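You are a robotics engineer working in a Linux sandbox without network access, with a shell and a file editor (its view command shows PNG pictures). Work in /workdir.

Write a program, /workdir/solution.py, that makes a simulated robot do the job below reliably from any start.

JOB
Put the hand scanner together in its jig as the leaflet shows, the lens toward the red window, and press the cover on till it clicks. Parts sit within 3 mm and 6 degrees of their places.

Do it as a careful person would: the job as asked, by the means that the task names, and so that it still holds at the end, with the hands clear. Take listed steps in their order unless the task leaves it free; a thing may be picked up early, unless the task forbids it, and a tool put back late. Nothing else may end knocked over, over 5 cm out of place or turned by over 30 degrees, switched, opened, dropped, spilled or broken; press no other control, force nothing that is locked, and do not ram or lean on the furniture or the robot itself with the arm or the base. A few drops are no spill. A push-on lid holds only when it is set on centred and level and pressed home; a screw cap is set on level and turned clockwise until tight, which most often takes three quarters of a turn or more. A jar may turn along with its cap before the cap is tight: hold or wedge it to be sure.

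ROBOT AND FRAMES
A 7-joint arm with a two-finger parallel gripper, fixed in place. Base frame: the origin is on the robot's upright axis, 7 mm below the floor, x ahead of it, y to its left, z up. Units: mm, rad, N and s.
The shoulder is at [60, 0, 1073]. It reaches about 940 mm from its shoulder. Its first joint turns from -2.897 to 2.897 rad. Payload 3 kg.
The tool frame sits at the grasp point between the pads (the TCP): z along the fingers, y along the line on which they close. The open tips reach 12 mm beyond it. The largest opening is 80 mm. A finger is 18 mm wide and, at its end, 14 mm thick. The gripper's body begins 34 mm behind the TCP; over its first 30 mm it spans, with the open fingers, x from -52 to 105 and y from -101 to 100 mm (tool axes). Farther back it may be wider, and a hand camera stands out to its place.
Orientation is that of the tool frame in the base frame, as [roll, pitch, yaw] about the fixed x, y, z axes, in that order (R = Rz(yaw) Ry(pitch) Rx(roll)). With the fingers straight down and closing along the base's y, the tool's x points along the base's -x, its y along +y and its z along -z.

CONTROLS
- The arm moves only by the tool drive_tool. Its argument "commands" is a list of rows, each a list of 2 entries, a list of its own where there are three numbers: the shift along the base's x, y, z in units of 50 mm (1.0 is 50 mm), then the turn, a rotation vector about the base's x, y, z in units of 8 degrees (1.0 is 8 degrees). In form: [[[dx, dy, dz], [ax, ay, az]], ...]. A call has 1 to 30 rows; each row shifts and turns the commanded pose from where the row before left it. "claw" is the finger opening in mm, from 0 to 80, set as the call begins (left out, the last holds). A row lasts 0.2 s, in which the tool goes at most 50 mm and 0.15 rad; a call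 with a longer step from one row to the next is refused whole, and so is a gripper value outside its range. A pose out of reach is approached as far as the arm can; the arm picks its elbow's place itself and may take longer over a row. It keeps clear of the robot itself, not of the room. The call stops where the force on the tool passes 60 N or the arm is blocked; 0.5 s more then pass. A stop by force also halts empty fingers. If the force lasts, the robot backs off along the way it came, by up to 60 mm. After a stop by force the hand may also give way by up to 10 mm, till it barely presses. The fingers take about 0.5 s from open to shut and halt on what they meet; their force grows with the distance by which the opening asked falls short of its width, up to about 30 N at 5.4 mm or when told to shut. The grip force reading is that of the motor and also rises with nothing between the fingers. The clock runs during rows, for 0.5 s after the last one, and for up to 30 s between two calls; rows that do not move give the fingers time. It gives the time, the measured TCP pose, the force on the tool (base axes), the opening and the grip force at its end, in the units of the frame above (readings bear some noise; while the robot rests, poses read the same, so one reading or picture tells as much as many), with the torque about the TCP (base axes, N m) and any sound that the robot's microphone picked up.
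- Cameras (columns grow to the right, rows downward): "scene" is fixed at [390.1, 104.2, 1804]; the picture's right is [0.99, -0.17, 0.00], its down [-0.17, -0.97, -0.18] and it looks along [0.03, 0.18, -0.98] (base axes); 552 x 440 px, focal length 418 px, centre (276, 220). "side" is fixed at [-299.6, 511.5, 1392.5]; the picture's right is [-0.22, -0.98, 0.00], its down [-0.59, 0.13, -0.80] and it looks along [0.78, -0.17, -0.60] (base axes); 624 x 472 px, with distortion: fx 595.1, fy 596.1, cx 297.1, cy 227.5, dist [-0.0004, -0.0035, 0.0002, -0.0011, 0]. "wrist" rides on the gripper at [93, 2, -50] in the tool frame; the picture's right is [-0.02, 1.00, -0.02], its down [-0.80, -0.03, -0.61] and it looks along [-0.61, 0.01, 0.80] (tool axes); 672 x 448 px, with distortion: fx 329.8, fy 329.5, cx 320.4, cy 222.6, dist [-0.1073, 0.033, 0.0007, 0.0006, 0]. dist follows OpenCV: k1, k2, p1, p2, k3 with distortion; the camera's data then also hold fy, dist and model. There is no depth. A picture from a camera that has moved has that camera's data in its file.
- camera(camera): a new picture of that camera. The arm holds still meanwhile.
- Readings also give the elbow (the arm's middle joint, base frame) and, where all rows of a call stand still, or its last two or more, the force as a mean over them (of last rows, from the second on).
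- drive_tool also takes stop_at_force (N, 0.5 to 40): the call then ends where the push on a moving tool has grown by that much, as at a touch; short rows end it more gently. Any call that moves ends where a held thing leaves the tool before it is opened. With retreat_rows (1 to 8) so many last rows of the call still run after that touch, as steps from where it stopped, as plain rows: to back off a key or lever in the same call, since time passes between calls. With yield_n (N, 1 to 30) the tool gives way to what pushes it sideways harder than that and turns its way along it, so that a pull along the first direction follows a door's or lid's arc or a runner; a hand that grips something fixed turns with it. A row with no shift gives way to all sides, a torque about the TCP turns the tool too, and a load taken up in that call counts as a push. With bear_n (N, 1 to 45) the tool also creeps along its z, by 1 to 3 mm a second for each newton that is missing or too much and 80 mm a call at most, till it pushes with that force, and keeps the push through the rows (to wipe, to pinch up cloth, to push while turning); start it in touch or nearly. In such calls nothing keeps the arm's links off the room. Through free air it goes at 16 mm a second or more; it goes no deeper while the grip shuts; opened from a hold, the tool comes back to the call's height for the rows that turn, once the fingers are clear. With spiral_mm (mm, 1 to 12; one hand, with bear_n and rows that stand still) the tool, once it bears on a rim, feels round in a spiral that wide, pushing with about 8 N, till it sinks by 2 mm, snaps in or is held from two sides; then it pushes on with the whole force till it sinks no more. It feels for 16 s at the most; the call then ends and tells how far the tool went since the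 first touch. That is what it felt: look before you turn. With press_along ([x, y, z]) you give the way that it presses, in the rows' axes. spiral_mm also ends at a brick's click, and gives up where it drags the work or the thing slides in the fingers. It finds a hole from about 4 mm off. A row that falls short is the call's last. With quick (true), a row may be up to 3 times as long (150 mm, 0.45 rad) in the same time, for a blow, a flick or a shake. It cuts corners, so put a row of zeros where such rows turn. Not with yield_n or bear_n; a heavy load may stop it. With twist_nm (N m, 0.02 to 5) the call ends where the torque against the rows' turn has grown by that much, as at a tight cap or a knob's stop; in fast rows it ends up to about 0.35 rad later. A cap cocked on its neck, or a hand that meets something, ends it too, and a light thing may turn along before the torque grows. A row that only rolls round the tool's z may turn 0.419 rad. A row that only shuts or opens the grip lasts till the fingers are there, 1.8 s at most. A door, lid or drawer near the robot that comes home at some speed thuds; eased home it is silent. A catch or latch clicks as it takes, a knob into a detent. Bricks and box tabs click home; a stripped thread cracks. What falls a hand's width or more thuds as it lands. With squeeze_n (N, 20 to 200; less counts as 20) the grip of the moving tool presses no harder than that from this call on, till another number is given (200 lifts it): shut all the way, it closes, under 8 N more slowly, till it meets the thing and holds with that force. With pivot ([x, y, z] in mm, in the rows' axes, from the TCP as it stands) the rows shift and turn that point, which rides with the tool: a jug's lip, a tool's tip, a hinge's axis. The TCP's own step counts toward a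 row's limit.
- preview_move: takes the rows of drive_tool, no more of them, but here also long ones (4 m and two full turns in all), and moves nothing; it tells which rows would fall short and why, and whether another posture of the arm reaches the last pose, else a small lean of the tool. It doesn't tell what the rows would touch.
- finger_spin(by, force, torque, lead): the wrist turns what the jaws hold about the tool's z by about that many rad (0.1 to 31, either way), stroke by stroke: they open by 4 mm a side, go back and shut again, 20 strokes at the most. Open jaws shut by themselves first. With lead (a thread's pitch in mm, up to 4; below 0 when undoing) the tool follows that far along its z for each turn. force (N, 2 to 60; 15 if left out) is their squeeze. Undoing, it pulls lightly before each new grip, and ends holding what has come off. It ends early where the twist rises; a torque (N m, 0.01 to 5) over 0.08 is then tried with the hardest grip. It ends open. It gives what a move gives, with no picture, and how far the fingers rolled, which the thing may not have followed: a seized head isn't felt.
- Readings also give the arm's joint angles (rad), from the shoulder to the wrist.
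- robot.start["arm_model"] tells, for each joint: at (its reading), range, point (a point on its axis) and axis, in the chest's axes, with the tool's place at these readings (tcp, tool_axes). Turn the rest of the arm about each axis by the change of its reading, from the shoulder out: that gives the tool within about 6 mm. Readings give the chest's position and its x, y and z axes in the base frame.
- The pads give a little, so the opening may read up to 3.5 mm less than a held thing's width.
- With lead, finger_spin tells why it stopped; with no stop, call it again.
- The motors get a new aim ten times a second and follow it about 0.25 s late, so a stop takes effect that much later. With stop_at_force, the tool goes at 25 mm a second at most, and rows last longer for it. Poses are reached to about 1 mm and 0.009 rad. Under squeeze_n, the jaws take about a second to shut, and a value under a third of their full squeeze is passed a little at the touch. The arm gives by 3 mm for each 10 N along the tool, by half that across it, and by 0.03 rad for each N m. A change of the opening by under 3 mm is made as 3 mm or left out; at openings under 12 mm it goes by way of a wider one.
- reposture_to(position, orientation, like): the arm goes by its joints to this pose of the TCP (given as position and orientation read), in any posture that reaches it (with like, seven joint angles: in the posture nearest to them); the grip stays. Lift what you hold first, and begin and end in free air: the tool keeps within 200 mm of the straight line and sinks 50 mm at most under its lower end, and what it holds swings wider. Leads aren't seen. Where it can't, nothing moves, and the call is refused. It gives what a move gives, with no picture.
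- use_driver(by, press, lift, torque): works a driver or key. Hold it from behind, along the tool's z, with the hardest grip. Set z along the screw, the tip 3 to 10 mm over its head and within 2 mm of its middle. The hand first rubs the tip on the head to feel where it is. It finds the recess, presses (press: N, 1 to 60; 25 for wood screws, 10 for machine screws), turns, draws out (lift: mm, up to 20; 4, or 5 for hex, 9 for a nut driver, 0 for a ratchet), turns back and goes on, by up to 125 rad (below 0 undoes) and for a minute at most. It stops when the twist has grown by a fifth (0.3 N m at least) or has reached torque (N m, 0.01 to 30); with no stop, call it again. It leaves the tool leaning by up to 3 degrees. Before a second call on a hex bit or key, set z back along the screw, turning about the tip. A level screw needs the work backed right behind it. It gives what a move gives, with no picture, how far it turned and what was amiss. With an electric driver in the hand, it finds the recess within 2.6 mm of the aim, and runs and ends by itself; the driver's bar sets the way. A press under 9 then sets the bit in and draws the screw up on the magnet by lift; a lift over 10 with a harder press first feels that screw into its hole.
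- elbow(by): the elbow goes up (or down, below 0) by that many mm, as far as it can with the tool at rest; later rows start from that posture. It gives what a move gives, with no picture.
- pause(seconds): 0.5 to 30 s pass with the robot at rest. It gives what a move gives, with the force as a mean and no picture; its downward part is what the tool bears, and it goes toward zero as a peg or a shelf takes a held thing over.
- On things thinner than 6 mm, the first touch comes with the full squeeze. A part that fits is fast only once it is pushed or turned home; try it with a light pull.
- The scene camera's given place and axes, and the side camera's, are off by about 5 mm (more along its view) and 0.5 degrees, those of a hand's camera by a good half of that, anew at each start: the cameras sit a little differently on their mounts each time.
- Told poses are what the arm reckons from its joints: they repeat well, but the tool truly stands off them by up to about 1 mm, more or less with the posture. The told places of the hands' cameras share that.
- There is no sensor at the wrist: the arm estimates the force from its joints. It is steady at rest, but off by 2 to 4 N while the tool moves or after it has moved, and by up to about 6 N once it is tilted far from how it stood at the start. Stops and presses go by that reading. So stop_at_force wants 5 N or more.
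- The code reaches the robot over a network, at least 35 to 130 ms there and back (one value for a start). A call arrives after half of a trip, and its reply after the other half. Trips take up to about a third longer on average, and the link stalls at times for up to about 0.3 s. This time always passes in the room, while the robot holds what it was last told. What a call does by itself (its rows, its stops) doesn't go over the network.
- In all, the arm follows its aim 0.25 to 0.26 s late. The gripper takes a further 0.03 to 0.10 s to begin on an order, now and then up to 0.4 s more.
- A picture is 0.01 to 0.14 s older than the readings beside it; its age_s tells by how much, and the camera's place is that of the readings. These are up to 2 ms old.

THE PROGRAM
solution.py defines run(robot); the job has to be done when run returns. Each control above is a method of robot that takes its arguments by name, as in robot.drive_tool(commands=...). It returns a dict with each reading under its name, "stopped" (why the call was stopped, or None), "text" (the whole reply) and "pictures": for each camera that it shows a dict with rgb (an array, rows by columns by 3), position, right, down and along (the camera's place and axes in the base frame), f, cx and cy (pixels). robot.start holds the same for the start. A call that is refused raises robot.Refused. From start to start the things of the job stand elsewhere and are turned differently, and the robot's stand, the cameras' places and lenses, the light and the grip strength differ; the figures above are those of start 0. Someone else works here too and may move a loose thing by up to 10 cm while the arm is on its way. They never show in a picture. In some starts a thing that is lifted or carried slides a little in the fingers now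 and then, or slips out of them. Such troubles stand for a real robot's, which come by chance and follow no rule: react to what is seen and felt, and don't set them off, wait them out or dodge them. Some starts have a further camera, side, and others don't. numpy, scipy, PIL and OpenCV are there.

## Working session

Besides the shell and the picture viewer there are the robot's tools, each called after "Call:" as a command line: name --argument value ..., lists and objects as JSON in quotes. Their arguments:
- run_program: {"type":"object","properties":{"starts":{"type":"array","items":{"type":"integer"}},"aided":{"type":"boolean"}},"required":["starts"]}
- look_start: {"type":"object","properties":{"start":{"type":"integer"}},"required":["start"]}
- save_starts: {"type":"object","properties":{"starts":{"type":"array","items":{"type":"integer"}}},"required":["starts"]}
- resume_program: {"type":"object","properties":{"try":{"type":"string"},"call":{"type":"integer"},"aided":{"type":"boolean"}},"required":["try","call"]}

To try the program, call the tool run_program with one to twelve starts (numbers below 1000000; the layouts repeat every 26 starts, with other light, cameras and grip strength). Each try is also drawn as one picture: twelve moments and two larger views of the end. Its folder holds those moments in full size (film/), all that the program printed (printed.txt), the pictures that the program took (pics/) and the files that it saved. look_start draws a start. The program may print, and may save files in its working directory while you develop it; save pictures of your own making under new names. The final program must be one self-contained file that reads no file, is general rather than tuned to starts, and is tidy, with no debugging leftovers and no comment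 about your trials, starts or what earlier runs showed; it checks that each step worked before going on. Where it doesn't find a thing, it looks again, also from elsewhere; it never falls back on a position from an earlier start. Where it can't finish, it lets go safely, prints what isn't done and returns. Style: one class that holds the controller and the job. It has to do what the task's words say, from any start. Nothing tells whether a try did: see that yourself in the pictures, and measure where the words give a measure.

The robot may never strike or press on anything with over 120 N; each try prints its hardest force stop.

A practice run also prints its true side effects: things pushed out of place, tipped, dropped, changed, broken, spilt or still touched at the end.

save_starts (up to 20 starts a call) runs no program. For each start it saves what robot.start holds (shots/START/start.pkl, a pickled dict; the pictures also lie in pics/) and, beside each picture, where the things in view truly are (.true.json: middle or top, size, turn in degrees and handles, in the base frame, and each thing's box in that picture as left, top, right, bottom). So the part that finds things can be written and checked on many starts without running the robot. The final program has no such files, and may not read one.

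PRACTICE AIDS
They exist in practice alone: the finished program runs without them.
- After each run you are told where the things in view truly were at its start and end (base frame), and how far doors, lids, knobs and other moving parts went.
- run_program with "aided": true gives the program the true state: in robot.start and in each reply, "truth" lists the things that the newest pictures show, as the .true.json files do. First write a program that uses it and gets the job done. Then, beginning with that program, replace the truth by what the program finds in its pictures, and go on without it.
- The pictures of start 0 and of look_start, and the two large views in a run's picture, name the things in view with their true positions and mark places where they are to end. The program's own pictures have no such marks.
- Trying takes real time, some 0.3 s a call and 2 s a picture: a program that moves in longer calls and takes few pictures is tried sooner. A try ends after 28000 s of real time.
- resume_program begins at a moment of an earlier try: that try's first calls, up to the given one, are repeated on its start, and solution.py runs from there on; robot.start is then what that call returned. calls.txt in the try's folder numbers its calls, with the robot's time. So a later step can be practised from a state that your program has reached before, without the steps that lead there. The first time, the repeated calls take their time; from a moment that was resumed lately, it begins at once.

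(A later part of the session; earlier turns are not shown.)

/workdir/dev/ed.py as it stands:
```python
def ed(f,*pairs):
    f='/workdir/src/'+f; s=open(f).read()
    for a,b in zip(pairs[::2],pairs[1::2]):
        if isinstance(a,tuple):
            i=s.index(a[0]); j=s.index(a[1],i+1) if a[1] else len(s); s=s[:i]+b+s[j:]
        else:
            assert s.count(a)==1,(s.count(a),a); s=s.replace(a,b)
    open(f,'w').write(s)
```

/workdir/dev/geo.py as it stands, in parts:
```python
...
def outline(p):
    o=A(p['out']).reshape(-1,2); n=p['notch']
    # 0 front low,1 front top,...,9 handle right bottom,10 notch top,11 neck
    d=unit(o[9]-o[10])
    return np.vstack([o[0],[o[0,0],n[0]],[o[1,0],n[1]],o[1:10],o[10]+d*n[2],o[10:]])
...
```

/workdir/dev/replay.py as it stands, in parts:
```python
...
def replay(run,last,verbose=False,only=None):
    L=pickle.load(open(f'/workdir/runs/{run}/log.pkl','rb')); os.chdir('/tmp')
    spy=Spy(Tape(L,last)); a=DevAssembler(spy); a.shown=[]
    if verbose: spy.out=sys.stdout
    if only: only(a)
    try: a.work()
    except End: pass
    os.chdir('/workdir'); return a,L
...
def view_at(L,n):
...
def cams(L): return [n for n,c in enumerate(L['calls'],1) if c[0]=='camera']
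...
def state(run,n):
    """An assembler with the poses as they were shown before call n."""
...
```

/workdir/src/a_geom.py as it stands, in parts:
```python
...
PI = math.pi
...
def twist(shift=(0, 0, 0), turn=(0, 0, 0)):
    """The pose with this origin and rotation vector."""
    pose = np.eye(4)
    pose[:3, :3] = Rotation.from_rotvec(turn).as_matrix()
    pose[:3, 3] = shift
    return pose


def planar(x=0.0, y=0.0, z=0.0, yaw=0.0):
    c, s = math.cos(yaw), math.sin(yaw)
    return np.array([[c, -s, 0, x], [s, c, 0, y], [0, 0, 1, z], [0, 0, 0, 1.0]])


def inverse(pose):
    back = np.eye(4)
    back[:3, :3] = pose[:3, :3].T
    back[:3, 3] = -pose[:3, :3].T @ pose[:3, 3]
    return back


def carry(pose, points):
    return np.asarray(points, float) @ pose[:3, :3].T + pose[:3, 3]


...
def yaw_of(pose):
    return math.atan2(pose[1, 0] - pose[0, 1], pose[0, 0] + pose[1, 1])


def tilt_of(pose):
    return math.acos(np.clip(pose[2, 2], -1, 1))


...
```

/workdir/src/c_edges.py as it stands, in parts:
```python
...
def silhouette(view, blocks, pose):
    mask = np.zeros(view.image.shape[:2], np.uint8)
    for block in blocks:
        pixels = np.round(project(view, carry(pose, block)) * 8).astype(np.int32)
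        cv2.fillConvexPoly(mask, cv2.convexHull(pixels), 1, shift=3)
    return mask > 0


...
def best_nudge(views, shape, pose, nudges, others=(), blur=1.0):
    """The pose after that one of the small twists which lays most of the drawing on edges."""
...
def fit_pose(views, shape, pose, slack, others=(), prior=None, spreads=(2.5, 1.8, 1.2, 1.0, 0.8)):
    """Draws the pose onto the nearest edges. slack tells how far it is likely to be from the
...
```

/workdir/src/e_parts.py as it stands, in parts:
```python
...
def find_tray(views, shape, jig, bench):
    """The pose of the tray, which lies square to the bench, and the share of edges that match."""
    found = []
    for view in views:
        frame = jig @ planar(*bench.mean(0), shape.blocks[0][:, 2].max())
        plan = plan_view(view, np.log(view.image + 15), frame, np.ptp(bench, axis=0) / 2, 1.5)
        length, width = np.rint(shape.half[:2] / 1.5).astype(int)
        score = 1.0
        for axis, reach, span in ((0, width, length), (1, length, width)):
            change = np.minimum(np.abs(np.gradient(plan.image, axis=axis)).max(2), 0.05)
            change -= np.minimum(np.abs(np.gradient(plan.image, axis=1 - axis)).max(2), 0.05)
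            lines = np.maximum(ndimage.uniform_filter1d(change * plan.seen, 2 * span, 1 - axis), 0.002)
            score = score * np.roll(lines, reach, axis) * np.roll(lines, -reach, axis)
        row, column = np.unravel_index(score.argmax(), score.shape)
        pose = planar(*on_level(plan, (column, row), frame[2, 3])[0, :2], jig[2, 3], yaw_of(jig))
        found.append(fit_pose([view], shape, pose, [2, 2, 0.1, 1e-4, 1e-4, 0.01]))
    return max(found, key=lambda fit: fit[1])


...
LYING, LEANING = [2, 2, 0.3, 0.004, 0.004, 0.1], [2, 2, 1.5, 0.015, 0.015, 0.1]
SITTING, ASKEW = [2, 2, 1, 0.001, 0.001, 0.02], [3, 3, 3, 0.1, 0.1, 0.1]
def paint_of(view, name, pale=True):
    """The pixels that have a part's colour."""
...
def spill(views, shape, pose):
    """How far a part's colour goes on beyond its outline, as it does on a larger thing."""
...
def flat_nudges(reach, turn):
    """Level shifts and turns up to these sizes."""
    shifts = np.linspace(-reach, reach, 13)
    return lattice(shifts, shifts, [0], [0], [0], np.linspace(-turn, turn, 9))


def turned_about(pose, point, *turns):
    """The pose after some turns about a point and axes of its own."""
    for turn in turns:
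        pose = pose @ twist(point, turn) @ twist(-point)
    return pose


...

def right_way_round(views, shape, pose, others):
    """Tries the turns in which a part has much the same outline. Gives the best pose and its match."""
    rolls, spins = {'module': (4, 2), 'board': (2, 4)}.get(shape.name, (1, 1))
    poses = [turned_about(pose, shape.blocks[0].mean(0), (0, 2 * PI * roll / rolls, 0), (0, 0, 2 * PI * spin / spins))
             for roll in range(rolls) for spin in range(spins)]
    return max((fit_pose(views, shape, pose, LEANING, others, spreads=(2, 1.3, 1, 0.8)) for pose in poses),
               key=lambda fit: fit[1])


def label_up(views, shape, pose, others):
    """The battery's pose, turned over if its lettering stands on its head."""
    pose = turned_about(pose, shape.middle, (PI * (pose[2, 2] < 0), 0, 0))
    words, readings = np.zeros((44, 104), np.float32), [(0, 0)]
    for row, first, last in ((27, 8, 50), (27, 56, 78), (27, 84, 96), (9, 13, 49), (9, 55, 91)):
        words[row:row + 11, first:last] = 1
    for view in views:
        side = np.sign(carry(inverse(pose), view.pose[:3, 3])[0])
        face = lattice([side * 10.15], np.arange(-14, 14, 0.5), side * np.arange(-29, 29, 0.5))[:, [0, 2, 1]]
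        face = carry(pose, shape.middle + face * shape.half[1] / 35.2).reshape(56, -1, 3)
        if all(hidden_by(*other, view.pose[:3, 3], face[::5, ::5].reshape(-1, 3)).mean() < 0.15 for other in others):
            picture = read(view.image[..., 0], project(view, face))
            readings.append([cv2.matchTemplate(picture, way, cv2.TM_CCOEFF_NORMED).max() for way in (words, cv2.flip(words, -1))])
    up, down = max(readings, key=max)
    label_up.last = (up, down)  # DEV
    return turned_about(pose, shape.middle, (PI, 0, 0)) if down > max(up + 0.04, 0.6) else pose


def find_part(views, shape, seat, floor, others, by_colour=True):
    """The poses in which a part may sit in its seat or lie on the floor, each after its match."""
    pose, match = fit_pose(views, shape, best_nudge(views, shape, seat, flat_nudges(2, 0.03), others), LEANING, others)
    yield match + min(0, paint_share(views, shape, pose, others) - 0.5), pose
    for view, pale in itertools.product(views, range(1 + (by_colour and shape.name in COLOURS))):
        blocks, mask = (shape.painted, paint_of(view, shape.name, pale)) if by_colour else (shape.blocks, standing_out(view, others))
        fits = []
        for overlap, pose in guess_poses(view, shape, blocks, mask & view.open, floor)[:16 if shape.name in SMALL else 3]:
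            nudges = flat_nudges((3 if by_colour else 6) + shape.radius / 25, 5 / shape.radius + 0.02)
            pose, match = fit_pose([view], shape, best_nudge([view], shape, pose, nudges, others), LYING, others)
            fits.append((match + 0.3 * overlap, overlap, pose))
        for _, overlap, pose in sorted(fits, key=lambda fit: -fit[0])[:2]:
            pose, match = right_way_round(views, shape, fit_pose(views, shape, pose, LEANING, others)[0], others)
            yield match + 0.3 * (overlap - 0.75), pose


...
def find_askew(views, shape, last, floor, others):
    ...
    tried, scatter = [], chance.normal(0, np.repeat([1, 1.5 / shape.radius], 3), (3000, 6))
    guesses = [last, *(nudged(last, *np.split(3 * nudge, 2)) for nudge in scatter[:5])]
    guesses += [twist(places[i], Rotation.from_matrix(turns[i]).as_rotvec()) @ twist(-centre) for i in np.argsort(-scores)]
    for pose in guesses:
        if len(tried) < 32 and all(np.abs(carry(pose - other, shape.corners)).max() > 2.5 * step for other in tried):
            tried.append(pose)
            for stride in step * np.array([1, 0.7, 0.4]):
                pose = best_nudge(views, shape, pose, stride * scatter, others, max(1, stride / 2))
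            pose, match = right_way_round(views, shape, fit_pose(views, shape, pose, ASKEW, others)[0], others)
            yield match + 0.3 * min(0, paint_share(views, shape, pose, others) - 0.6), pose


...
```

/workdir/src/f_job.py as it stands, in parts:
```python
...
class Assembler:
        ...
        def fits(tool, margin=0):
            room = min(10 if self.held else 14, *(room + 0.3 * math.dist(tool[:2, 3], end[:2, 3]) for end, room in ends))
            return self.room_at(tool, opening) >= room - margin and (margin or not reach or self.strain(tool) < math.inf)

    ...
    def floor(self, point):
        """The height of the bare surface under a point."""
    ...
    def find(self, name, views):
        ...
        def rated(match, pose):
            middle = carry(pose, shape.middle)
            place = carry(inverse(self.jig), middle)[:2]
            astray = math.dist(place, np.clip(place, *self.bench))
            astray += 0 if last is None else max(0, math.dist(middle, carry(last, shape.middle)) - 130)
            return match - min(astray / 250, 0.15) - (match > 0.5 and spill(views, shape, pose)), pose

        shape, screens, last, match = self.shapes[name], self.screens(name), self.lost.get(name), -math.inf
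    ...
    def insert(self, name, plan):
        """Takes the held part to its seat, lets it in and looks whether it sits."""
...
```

```bash
cd /workdir; export OMP_NUM_THREADS=1 OPENBLAS_NUM_THREADS=1; cat > dev/tray.py <<'E'
from replay import *
import glob
for r in sys.argv[1:]:
  for d in sorted(glob.glob(f'/workdir/runs/{r}*')):
    run=os.path.basename(d); a,L=state(run,27); cs=cams(L); wide=[view_at(L,n) for n in cs[1:6]]
    out=[]
    for v in wide[2:4]:
        P,m=find_tray([v],a.shapes['tray'],a.jig,a.bench); out.append((np.round((inverse(a.jig)@P)[:2,3]).tolist(),round(m,2)))
    P=a.jig@planar(324,-51); m=[round(fit_pose([v],a.shapes['tray'],P,[2,2,.1,1e-4,1e-4,.01])[1],2) for v in wide[2:4]]
    w=(inverse(a.jig)@L['first']['window'])
    print(run,round(a.size,2),out,m,w[:3,3],round(math.degrees(yaw_of(w))),(324-w[0,3])/a.size)
E
cd dev; python3 tray.py 027 023
```

```text
027_start38 0.91 [([324.0, -51.0], np.float64(0.59)), ([325.0, -51.0], np.float64(0.65))] [np.float64(0.59), np.float64(0.65)] [287.9 -61.4   4.1] 101 39.68560123874513
027_start39 0.9 [([324.0, -51.0], np.float64(0.76)), ([324.0, -51.0], np.float64(0.75))] [np.float64(0.76), np.float64(0.75)] [294.7 -39.5   4.1] -103 32.438206943396004
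027_start40 0.88 [([325.0, -51.0], np.float64(0.48)), ([324.0, -51.0], np.float64(0.58))] [np.float64(0.53), np.float64(0.58)] [298.1 -57.9   3.6] 92 29.39676186700902
027_start41 0.87 [([324.0, -55.0], np.float64(0.26)), ([324.0, -56.0], np.float64(0.3))] [np.float64(0.49), np.float64(0.54)] [311.8 -65.7   4. ] -75 14.147649844406555
027_start42 0.88 [([323.0, -51.0], np.float64(0.67)), ([323.0, -51.0], np.float64(0.69))] [np.float64(0.67), np.float64(0.69)] [299.9 -65.8   3.8] 78 27.43829058614021
027_start43 0.87 [([324.0, -51.0], np.float64(0.57)), ([324.0, -51.0], np.float64(0.64))] [np.float64(0.57), np.float64(0.64)] [294.9 -63.3   3.2] -73 33.51678286093724
027_start44 0.98 [([324.0, -51.0], np.float64(0.61)), ([324.0, -51.0], np.float64(0.62))] [np.float64(0.61), np.float64(0.62)] [288.5 -36.7   4.1] -102 36.213051128188184
027_start45 0.97 [([324.0, -52.0], np.float64(0.57)), ([324.0, -51.0], np.float64(0.59))] [np.float64(0.57), np.float64(0.59)] [290.  -60.8   3.3] 95 34.931243208634925
027_start46 0.93 [([324.0, -51.0], np.float64(0.53)), ([324.0, -51.0], np.float64(0.55))] [np.float64(0.53), np.float64(0.55)] [293.1 -59.9   3.9] 84 33.27303989151523
027_start47 0.99 [([324.0, -51.0], np.float64(0.6)), ([324.0, -51.0], np.float64(0.61))] [np.float64(0.6), np.float64(0.61)] [292.4 -59.7   4.5] -95 31.84727965983159
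027_start48 1.0 [([324.0, -51.0], np.float64(0.75)), ([324.0, -51.0], np.float64(0.76))] [np.float64(0.76), np.float64(0.76)] [284.5 -40.3   4. ] 92 39.51599390491029
027_start49 0.88 [([324.0, -51.0], np.float64(0.69)), ([324.0, -51.0], np.float64(0.73))] [np.float64(0.69), np.float64(0.73)] [309.4 -59.5   3.7] -98 16.60448219402455
023_start26 0.86 [([324.0, -51.0], np.float64(0.61)), ([324.0, -51.0], np.float64(0.68))] [np.float64(0.61), np.float64(0.68)] [294.7 -69.2   3.8] -86 33.94254120553374
023_start27 1.0 [([324.0, -51.0], np.float64(0.64)), ([324.0, -51.0], np.float64(0.7))] [np.float64(0.64), np.float64(0.7)] [298.5 -65.4   4.3] -75 25.459441414672735
023_start28 0.93 [([324.0, -51.0], np.float64(0.65)), ([324.0, -51.0], np.float64(0.67))] [np.float64(0.66), np.float64(0.69)] [300.5 -69.7   3.9] -97 25.370668471230985
023_start29 0.93 [([324.0, -51.0], np.float64(0.58)), ([322.0, -51.0], np.float64(0.53))] [np.float64(0.58), np.float64(0.6)] [286.5 -70.7   4. ] -84 40.43944122746856
023_start30 0.87 [([324.0, -51.0], np.float64(0.57)), ([324.0, -51.0], np.float64(0.66))] [np.float64(0.57), np.float64(0.66)] [297.4 -61.3   3.3] 103 30.676669603382276
023_start31 0.96 [([324.0, -51.0], np.float64(0.55)), ([324.0, -51.0], np.float64(0.57))] [np.float64(0.56), np.float64(0.57)] [284.5 -72.    4. ] -87 41.36298705917436
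023_start32 0.9 [([324.0, -51.0], np.float64(0.64)), ([324.0, -51.0], np.float64(0.7))] [np.float64(0.64), np.float64(0.7)] [307.6 -59.6   3.6] -82 18.30307266513393
023_start33 0.91 [([323.0, -51.0], np.float64(0.58)), ([323.0, -51.0], np.float64(0.59))] [np.float64(0.58), np.float64(0.59)] [288.1 -67.    3.7] -91 39.389199025971315
023_start34 0.88 [([324.0, -51.0], np.float64(0.67)), ([324.0, -51.0], np.float64(0.68))] [np.float64(0.67), np.float64(0.68)] [298.8 -63.6   4. ] -103 28.59618106154017
023_start35 0.93 [([324.0, -51.0], np.float64(0.56)), ([325.0, -51.0], np.float64(0.6))] [np.float64(0.56), np.float64(0.59)] [311.4 -66.1   4.3] 72 13.57989567045078
023_start36 0.99 [([324.0, -51.0], np.float64(0.61)), ([324.0, -51.0], np.float64(0.58))] [np.float64(0.61), np.float64(0.59)] [279.4 -65.6   4.2] -90 45.0515391444905
023_start37 0.97 [([324.0, -51.0], np.float64(0.64)), ([324.0, -51.0], np.float64(0.63))] [np.float64(0.64), np.float64(0.69)] [304.9 -64.6   3.9] -93 19.826065570776873
```

```bash
cd /workdir; export OMP_NUM_THREADS=1 OPENBLAS_NUM_THREADS=1; python3 - <<'E'
import sys; sys.path.insert(0,'dev')
from ed import ed
ed('e_parts.py',
"""        found.append(fit_pose([view], shape, pose, [2, 2, 0.1, 1e-4, 1e-4, 0.01]))
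""","""        pose = best_nudge([view], shape, pose, flat_nudges(7, 0.02))
        found.append(fit_pose([view], shape, pose, [2, 2, 0.1, 1e-4, 1e-4, 0.01]))
""",
('def right_way_round(','def label_up('),'''def wrong_side(views, shape, pose):
    """How far the board shows green where its buzzer should hide that, or none where it should not."""
    shares = []
    for view in views if shape.name == 'board' else ():
        plate, buzzer = (silhouette(view, [block], pose) for block in shape.blocks[:2])
        hidden = carry(inverse(pose), view.pose[:3, 3])[2] > 0
        shares.extend(paint_of(view, shape.name)[plate & buzzer] == hidden)
    return max(0, np.mean(shares or [0]) - 0.15)


def right_way_round(views, shape, pose, others):
    """Tries the turns in which a part has much the same outline. Gives the best pose and its match."""
    (rolls, spins), fits = {'module': (4, 2), 'board': (2, 4)}.get(shape.name, (1, 1)), []
    for roll, spin in itertools.product(np.arange(rolls) / rolls, np.arange(spins) / spins):
        turned = turned_about(pose, shape.blocks[0].mean(0), (0, 2 * PI * roll, 0), (0, 0, 2 * PI * spin))
        turned, match = fit_pose(views, shape, turned, LEANING, others, spreads=(2, 1.3, 1, 0.8))
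        fits.append((turned, match - wrong_side(views, shape, turned)))
    return max(fits, key=lambda fit: fit[1])


''')
ed('f_job.py',
"""the bench or far from where it was lost count for less.\"\"\"""","""the bench, within it or far from where it was lost count for less.\"\"\"""",
"""            return match - min(astray / 250, 0.15) - (match > 0.5 and spill(views, shape, pose)), pose
""","""            sunk = np.clip(self.jig[2, 3] - 4 - carry(pose, shape.corners)[:, 2].min(), 0, 6)
            return match - min(astray / 250, 0.15) - sunk / 20 - (match > 0.5 and spill(views, shape, pose)), pose
""")
E
grep -n "^def best_nudge" -A12 src/*.py; ./build.sh; cd dev; python3 tray.py 027_start41; python3 fnd.py 027_41:board:110 027_41:board:117 027_45:board:158
```

```text
src/c_edges.py:156:def best_nudge(views, shape, pose, nudges, others=(), blur=1.0):
src/c_edges.py-157-    """The pose after that one of the small twists which lays most of the drawing on edges."""
src/c_edges.py-158-    score = np.zeros(len(nudges))
src/c_edges.py-159-    for edges in edges_in(views, shape, pose, others):
src/c_edges.py-160-        moves = twist_rows(edges, pose[:3, 3])
src/c_edges.py-161-        keep = slice(None, None, 1 + len(moves) // 350)
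src/c_edges.py-162-        offsets = moves[keep].astype(np.float32) @ nudges.T.astype(np.float32)
src/c_edges.py-163-        reach = int(min(np.abs(offsets).max() + 2, 60))
src/c_edges.py-164-        strength = edge_profiles(edges, reach)[0][keep] * edges.weight[keep, None]
src/c_edges.py-165-        strength = ndimage.gaussian_filter1d(strength, 2 * blur, axis=1, mode='constant')
src/c_edges.py-166-        columns = np.clip(np.rint(2 * offsets).astype(int) + 2 * reach, 0, 4 * reach)
src/c_edges.py-167-        score += np.take_along_axis(strength, columns, 1).sum(0)
src/c_edges.py-168-    sizes = np.linalg.norm(nudges * np.repeat([1, shape.radius], 3), axis=1)
1988 solution.py
027_start41 0.87 [([325.0, -51.0], np.float64(0.49)), ([323.0, -51.0], np.float64(0.53))] [np.float64(0.49), np.float64(0.54)] [311.8 -65.7   4. ] -75 14.147649844406555
027_41:board:110
   0.74 0 [true [0.4 0.6 -0.3] -0.5 0] 0.43 20s
027_41:board:117
   0.71 0 [true [0.4 0.8 -0.3] -0.5 0] 0.55 19s
027_45:board:158
   0.76 0 [true [-1.0 0.6 0.7] -0.2 0] 0.25 21s
```

```bash
cd /workdir; export OMP_NUM_THREADS=1 OPENBLAS_NUM_THREADS=1; grep -n "^def board_drawing" -A8 src/b_draw.py; cat > dev/ws.py <<'E'
from replay import *
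import glob
def ws(views,shape,pose,pale):
    out=[]
    for view in views:
        plate, buzzer = (silhouette(view, [block], pose) for block in shape.blocks[:2])
        g=paint_of(view,'board',pale)
        if (plate&buzzer).sum()>5: out.append((g[plate&buzzer].mean(),g[plate&~buzzer].mean()))
    return np.round(np.mean(out,0),2).tolist()
for r in sys.argv[1:]:
  for d in sorted(glob.glob(f'/workdir/runs/{r}*')):
    run=os.path.basename(d); a,L=state(run,27); cs=cams(L); wide=[view_at(L,n) for n in cs[1:6]]
    S=a.shapes['board']; t=a.robot.truth['board']; P=L['first']['board']
    if tilt_of(P)>1: P=planar(*t['centre'],math.radians(t['yaw']))@twist(-S.middle)
    F=turned_about(P,S.blocks[0].mean(0),(0,PI,0))
    print(run,*[(ws(wide,S,P,p),ws(wide,S,F,p)) for p in (0,1)])
E
cd dev; python3 ws.py 027
```

```text
62:def board_drawing():
63-    chips = [(0, 12.9, 11.2, 6.9), (-13.4, -9.6, 7.9, 11.1), (13.0, -1.7, 4.7, 9.8), (14.1, -12.9, 6.7, 6.7)]
64-    return ([[prism(rectangle(0, 0, 39.1, 36.7), 0.5, 2.2)], [prism(circle(0, -2.2, 7.3), 2.2, 17.1)]],
65-            [level(circle(x, 11.8, 2.7, 10), 2.2) for x in (-12.9, 12.9)]
66-            + [level(rectangle(*chip), 3.3) for chip in chips] + [level(circle(0, -2.2, 1.4, 8), 17.2)])
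67-
68-
69-def trigger_drawing():
70-    blade = [(0.9, 4.4), (28.6, 4.4), (31.4, -18.2), (8.5, -18.2)]
027_start38 ([0.37, 0.48], [0.65, 0.39]) ([0.49, 0.74], [0.76, 0.65])
027_start39 ([0.38, 0.48], [0.71, 0.37]) ([0.53, 0.74], [0.85, 0.63])
027_start40 ([0.34, 0.4], [0.65, 0.3]) ([0.49, 0.7], [0.81, 0.59])
027_start41 ([0.38, 0.38], [0.63, 0.28]) ([0.48, 0.67], [0.79, 0.55])
027_start42 ([0.25, 0.33], [0.54, 0.23]) ([0.4, 0.59], [0.76, 0.46])
027_start43 ([0.22, 0.3], [0.44, 0.23]) ([0.35, 0.68], [0.69, 0.56])
027_start44 ([0.33, 0.33], [0.53, 0.28]) ([0.46, 0.59], [0.7, 0.51])
027_start45 ([0.46, 0.48], [0.72, 0.39]) ([0.63, 0.71], [0.86, 0.63])
027_start46 ([0.31, 0.49], [0.63, 0.38]) ([0.44, 0.77], [0.78, 0.65])
027_start47 ([0.24, 0.63], [0.67, 0.48]) ([0.3, 0.82], [0.74, 0.66])
027_start48 ([0.22, 0.48], [0.43, 0.41]) ([0.28, 0.7], [0.53, 0.61])
027_start49 ([0.28, 0.48], [0.59, 0.37]) ([0.35, 0.65], [0.67, 0.54])
```

```bash
cd /workdir; export OMP_NUM_THREADS=1 OPENBLAS_NUM_THREADS=1; python3 - <<'E'
import sys; sys.path.insert(0,'dev')
from ed import ed
ed('e_parts.py',
('def wrong_side(','def label_up('),'''def right_way_round(views, shape, pose, floor, others):
    """Tries the turns in which a part has much the same outline and is not sunk in the floor. Gives the
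    best pose and its match. The board's plain back matches more easily than its front."""
    def rating(fit):
        sunk = carry(fit[0], shape.corners)[:, 2].min() < floor - 6
        return fit[1] - sunk - 0.15 * (shape.name == 'board' and fit[0][2, 2] < -0.9)

    rolls, spins = {'module': (4, 2), 'board': (2, 4)}.get(shape.name, (1, 1))
    poses = [turned_about(pose, shape.blocks[0].mean(0), (0, 2 * PI * roll / rolls, 0), (0, 0, 2 * PI * spin / spins))
             for roll in range(rolls) for spin in range(spins)]
    return max((fit_pose(views, shape, pose, LEANING, others, spreads=(2, 1.3, 1, 0.8)) for pose in poses), key=rating)


''',
"""            pose, match = right_way_round(views, shape, fit_pose(views, shape, pose, LEANING, others)[0], others)
""","""            pose = fit_pose(views, shape, pose, LEANING, others)[0]
            pose, match = right_way_round(views, shape, pose, floor(pose[:3, 3]), others)
""",
"""            pose, match = right_way_round(views, shape, fit_pose(views, shape, pose, ASKEW, others)[0], others)
""","""            pose, match = right_way_round(views, shape, fit_pose(views, shape, pose, ASKEW, others)[0], floor, others)
""")
ed('f_job.py',
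"""the bench, within it or far from where it was lost count for less.\"\"\"""","""the bench or far from where it was lost count for less.\"\"\"""",
"""            sunk = np.clip(self.jig[2, 3] - 4 - carry(pose, shape.corners)[:, 2].min(), 0, 6)
            return match - min(astray / 250, 0.15) - sunk / 20 - (match > 0.5 and spill(views, shape, pose)), pose
""","""            return match - min(astray / 250, 0.15) - (match > 0.5 and spill(views, shape, pose)), pose
""")
E
./build.sh; cat > dev/sv.py <<'E'
# sv.py RUN_S.. : replay the survey, print found lines
from replay import *
for r in sys.argv[1:]:
    print(r); 
    def only(a): a.say=lambda *x: print('  ',*map(solution._f,x)) if x[0] in('found','bench') else None
    replay(r.replace('_','_start'),27,only=only)
E
cd dev; (python3 fnd.py 027_41:board:110 027_41:board:117 027_45:board:158 & python3 sv.py 027_41 027_45 > /tmp/o1; wait; cat /tmp/o1); grep -h "found" ../runs/027*/say.txt | awk '$1<=24{print $3,$4}' | sort | awk '{a[$1]=a[$1]" "$2} END{for(k in a) print k,a[k]}'
```

```text
1981 solution.py
027_41:board:110
   0.85 0 [true [0.4 0.6 -0.3] -0.5 0] 0.43 5s
027_41:board:117
   0.84 0 [true [0.4 0.8 -0.3] -0.5 0] 0.55 5s
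027_45:board:158
   0.90 0 [true [-1.0 0.6 0.7] -0.2 0] 0.25 5s
027_41
   found shell 0.68 0 [true [0.1 0.1 0.2] 0.3 0] 0.22
   found cover 0.79 0 [true [-0.6 0.5 -0.4] 0.1 0] 0.03
   found module 0.69 0 [true [-0.1 -0.8 0.4] 0.2 0] 0.37
   found window 0.78 0 [true [0.2 0.3 0.3] 179.6 0] 0.60
   found board 0.71 0 [true [-0.3 -0.1 -0.4] -0.3 0] 0.66
   found battery 0.93 0 [true [-0.5 0.0 -0.5] 179.0 0] 0.85
   found trigger 0.86 0 [true [-0.4 0.4 0.2] 0.5 0] 0.30
   bench [-418.0 -141.0 419.0 244.0] leaflet [35.4 125.2] 401.00 tray [324.1 -50.7]
027_45
   found shell 0.72 0 [true [-0.8 -0.2 -0.2] -0.3 0] 0.07
   found cover 0.84 0 [true [-0.4 0.3 -0.2] 0.2 0] 0.08
   found module 0.65 0 [true [-0.1 0.5 -1.0] -0.0 0] 0.34
   found window 0.75 0 [true [0.0 -0.4 -1.5] 0.4 0] 0.68
   found board 0.76 0 [true [-0.6 -0.6 -1.3] 0.1 0] 0.74
   found battery 0.95 0 [true [-0.6 0.3 0.1] 0.0 0] 0.26
   found trigger 0.84 0 [true [-0.7 -0.9 -0.6] 1.8 0] 1.35
   bench [-419.0 -141.0 419.0 242.0] leaflet [-56.8 114.5] 427.00 tray [323.6 -50.8]
battery  0.91 0.91 0.92 0.93 0.93 0.93 0.93 0.95 0.95 0.95 0.98 0.99
window  0.75 0.77 0.82 0.83 0.85 0.86 0.87 0.87 0.87 0.89 0.90 0.91
trigger  0.84 0.85 0.86 0.87 0.88 0.89 0.89 0.89 0.90 0.91 0.92 0.94
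board  0.76 0.77 0.77 0.80 0.80 0.81 0.81 0.82 0.83 0.85 0.85 0.87
module  0.65 0.69 0.73 0.73 0.77 0.78 0.78 0.79 0.82 0.82 0.84 0.84
shell  0.68 0.71 0.72 0.74 0.75 0.75 0.77 0.77 0.77 0.77 0.79 0.80
cover  0.79 0.80 0.84 0.84 0.85 0.88 0.88 0.89 0.90 0.90 0.90 0.91
```

```bash
cd /workdir; cat src/[a-f]_*.py | grep -v '# DEV' > /tmp/final.py; wc /tmp/final.py; grep -n "^class " /tmp/final.py; awk 'length>120' /tmp/final.py | wc -l; awk 'length>130' /tmp/final.py | wc -l; python3 -m pyflakes /tmp/final.py 2>&1 | head; sed -n 1,30p src/a_geom.py; cd dev; export OMP_NUM_THREADS=1 OPENBLAS_NUM_THREADS=1; python3 dry.py 5 | tail -3
```

```text
  1876  12568 103369 /tmp/final.py
1044:class Assembler:
37
6
python3.13: No module named pyflakes
"""Puts the hand scanner together in its jig.

Every part is found by fitting a drawing of it to the edges in the wrist camera's pictures: on
the bench, in the fingers and in its seat. Lengths are in mm, angles in rad, poses are 4 x 4.
"""
import itertools
import math
from types import SimpleNamespace as Record

import cv2
import numpy as np
from scipy import ndimage
from scipy.optimize import least_squares
from scipy.spatial import ConvexHull, KDTree
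from scipy.spatial.transform import Rotation

PI = math.pi


# ---------------------------------------------------------------------------------- geometry

def wrap(angle):
    return (angle + PI) % (2 * PI) - PI


def unit(v):
    return v / np.maximum(np.linalg.norm(v, axis=-1, keepdims=True), 1e-9)


def twist(shift=(0, 0, 0), turn=(0, 0, 0)):
5 Done: the scanner is 9s | 
```

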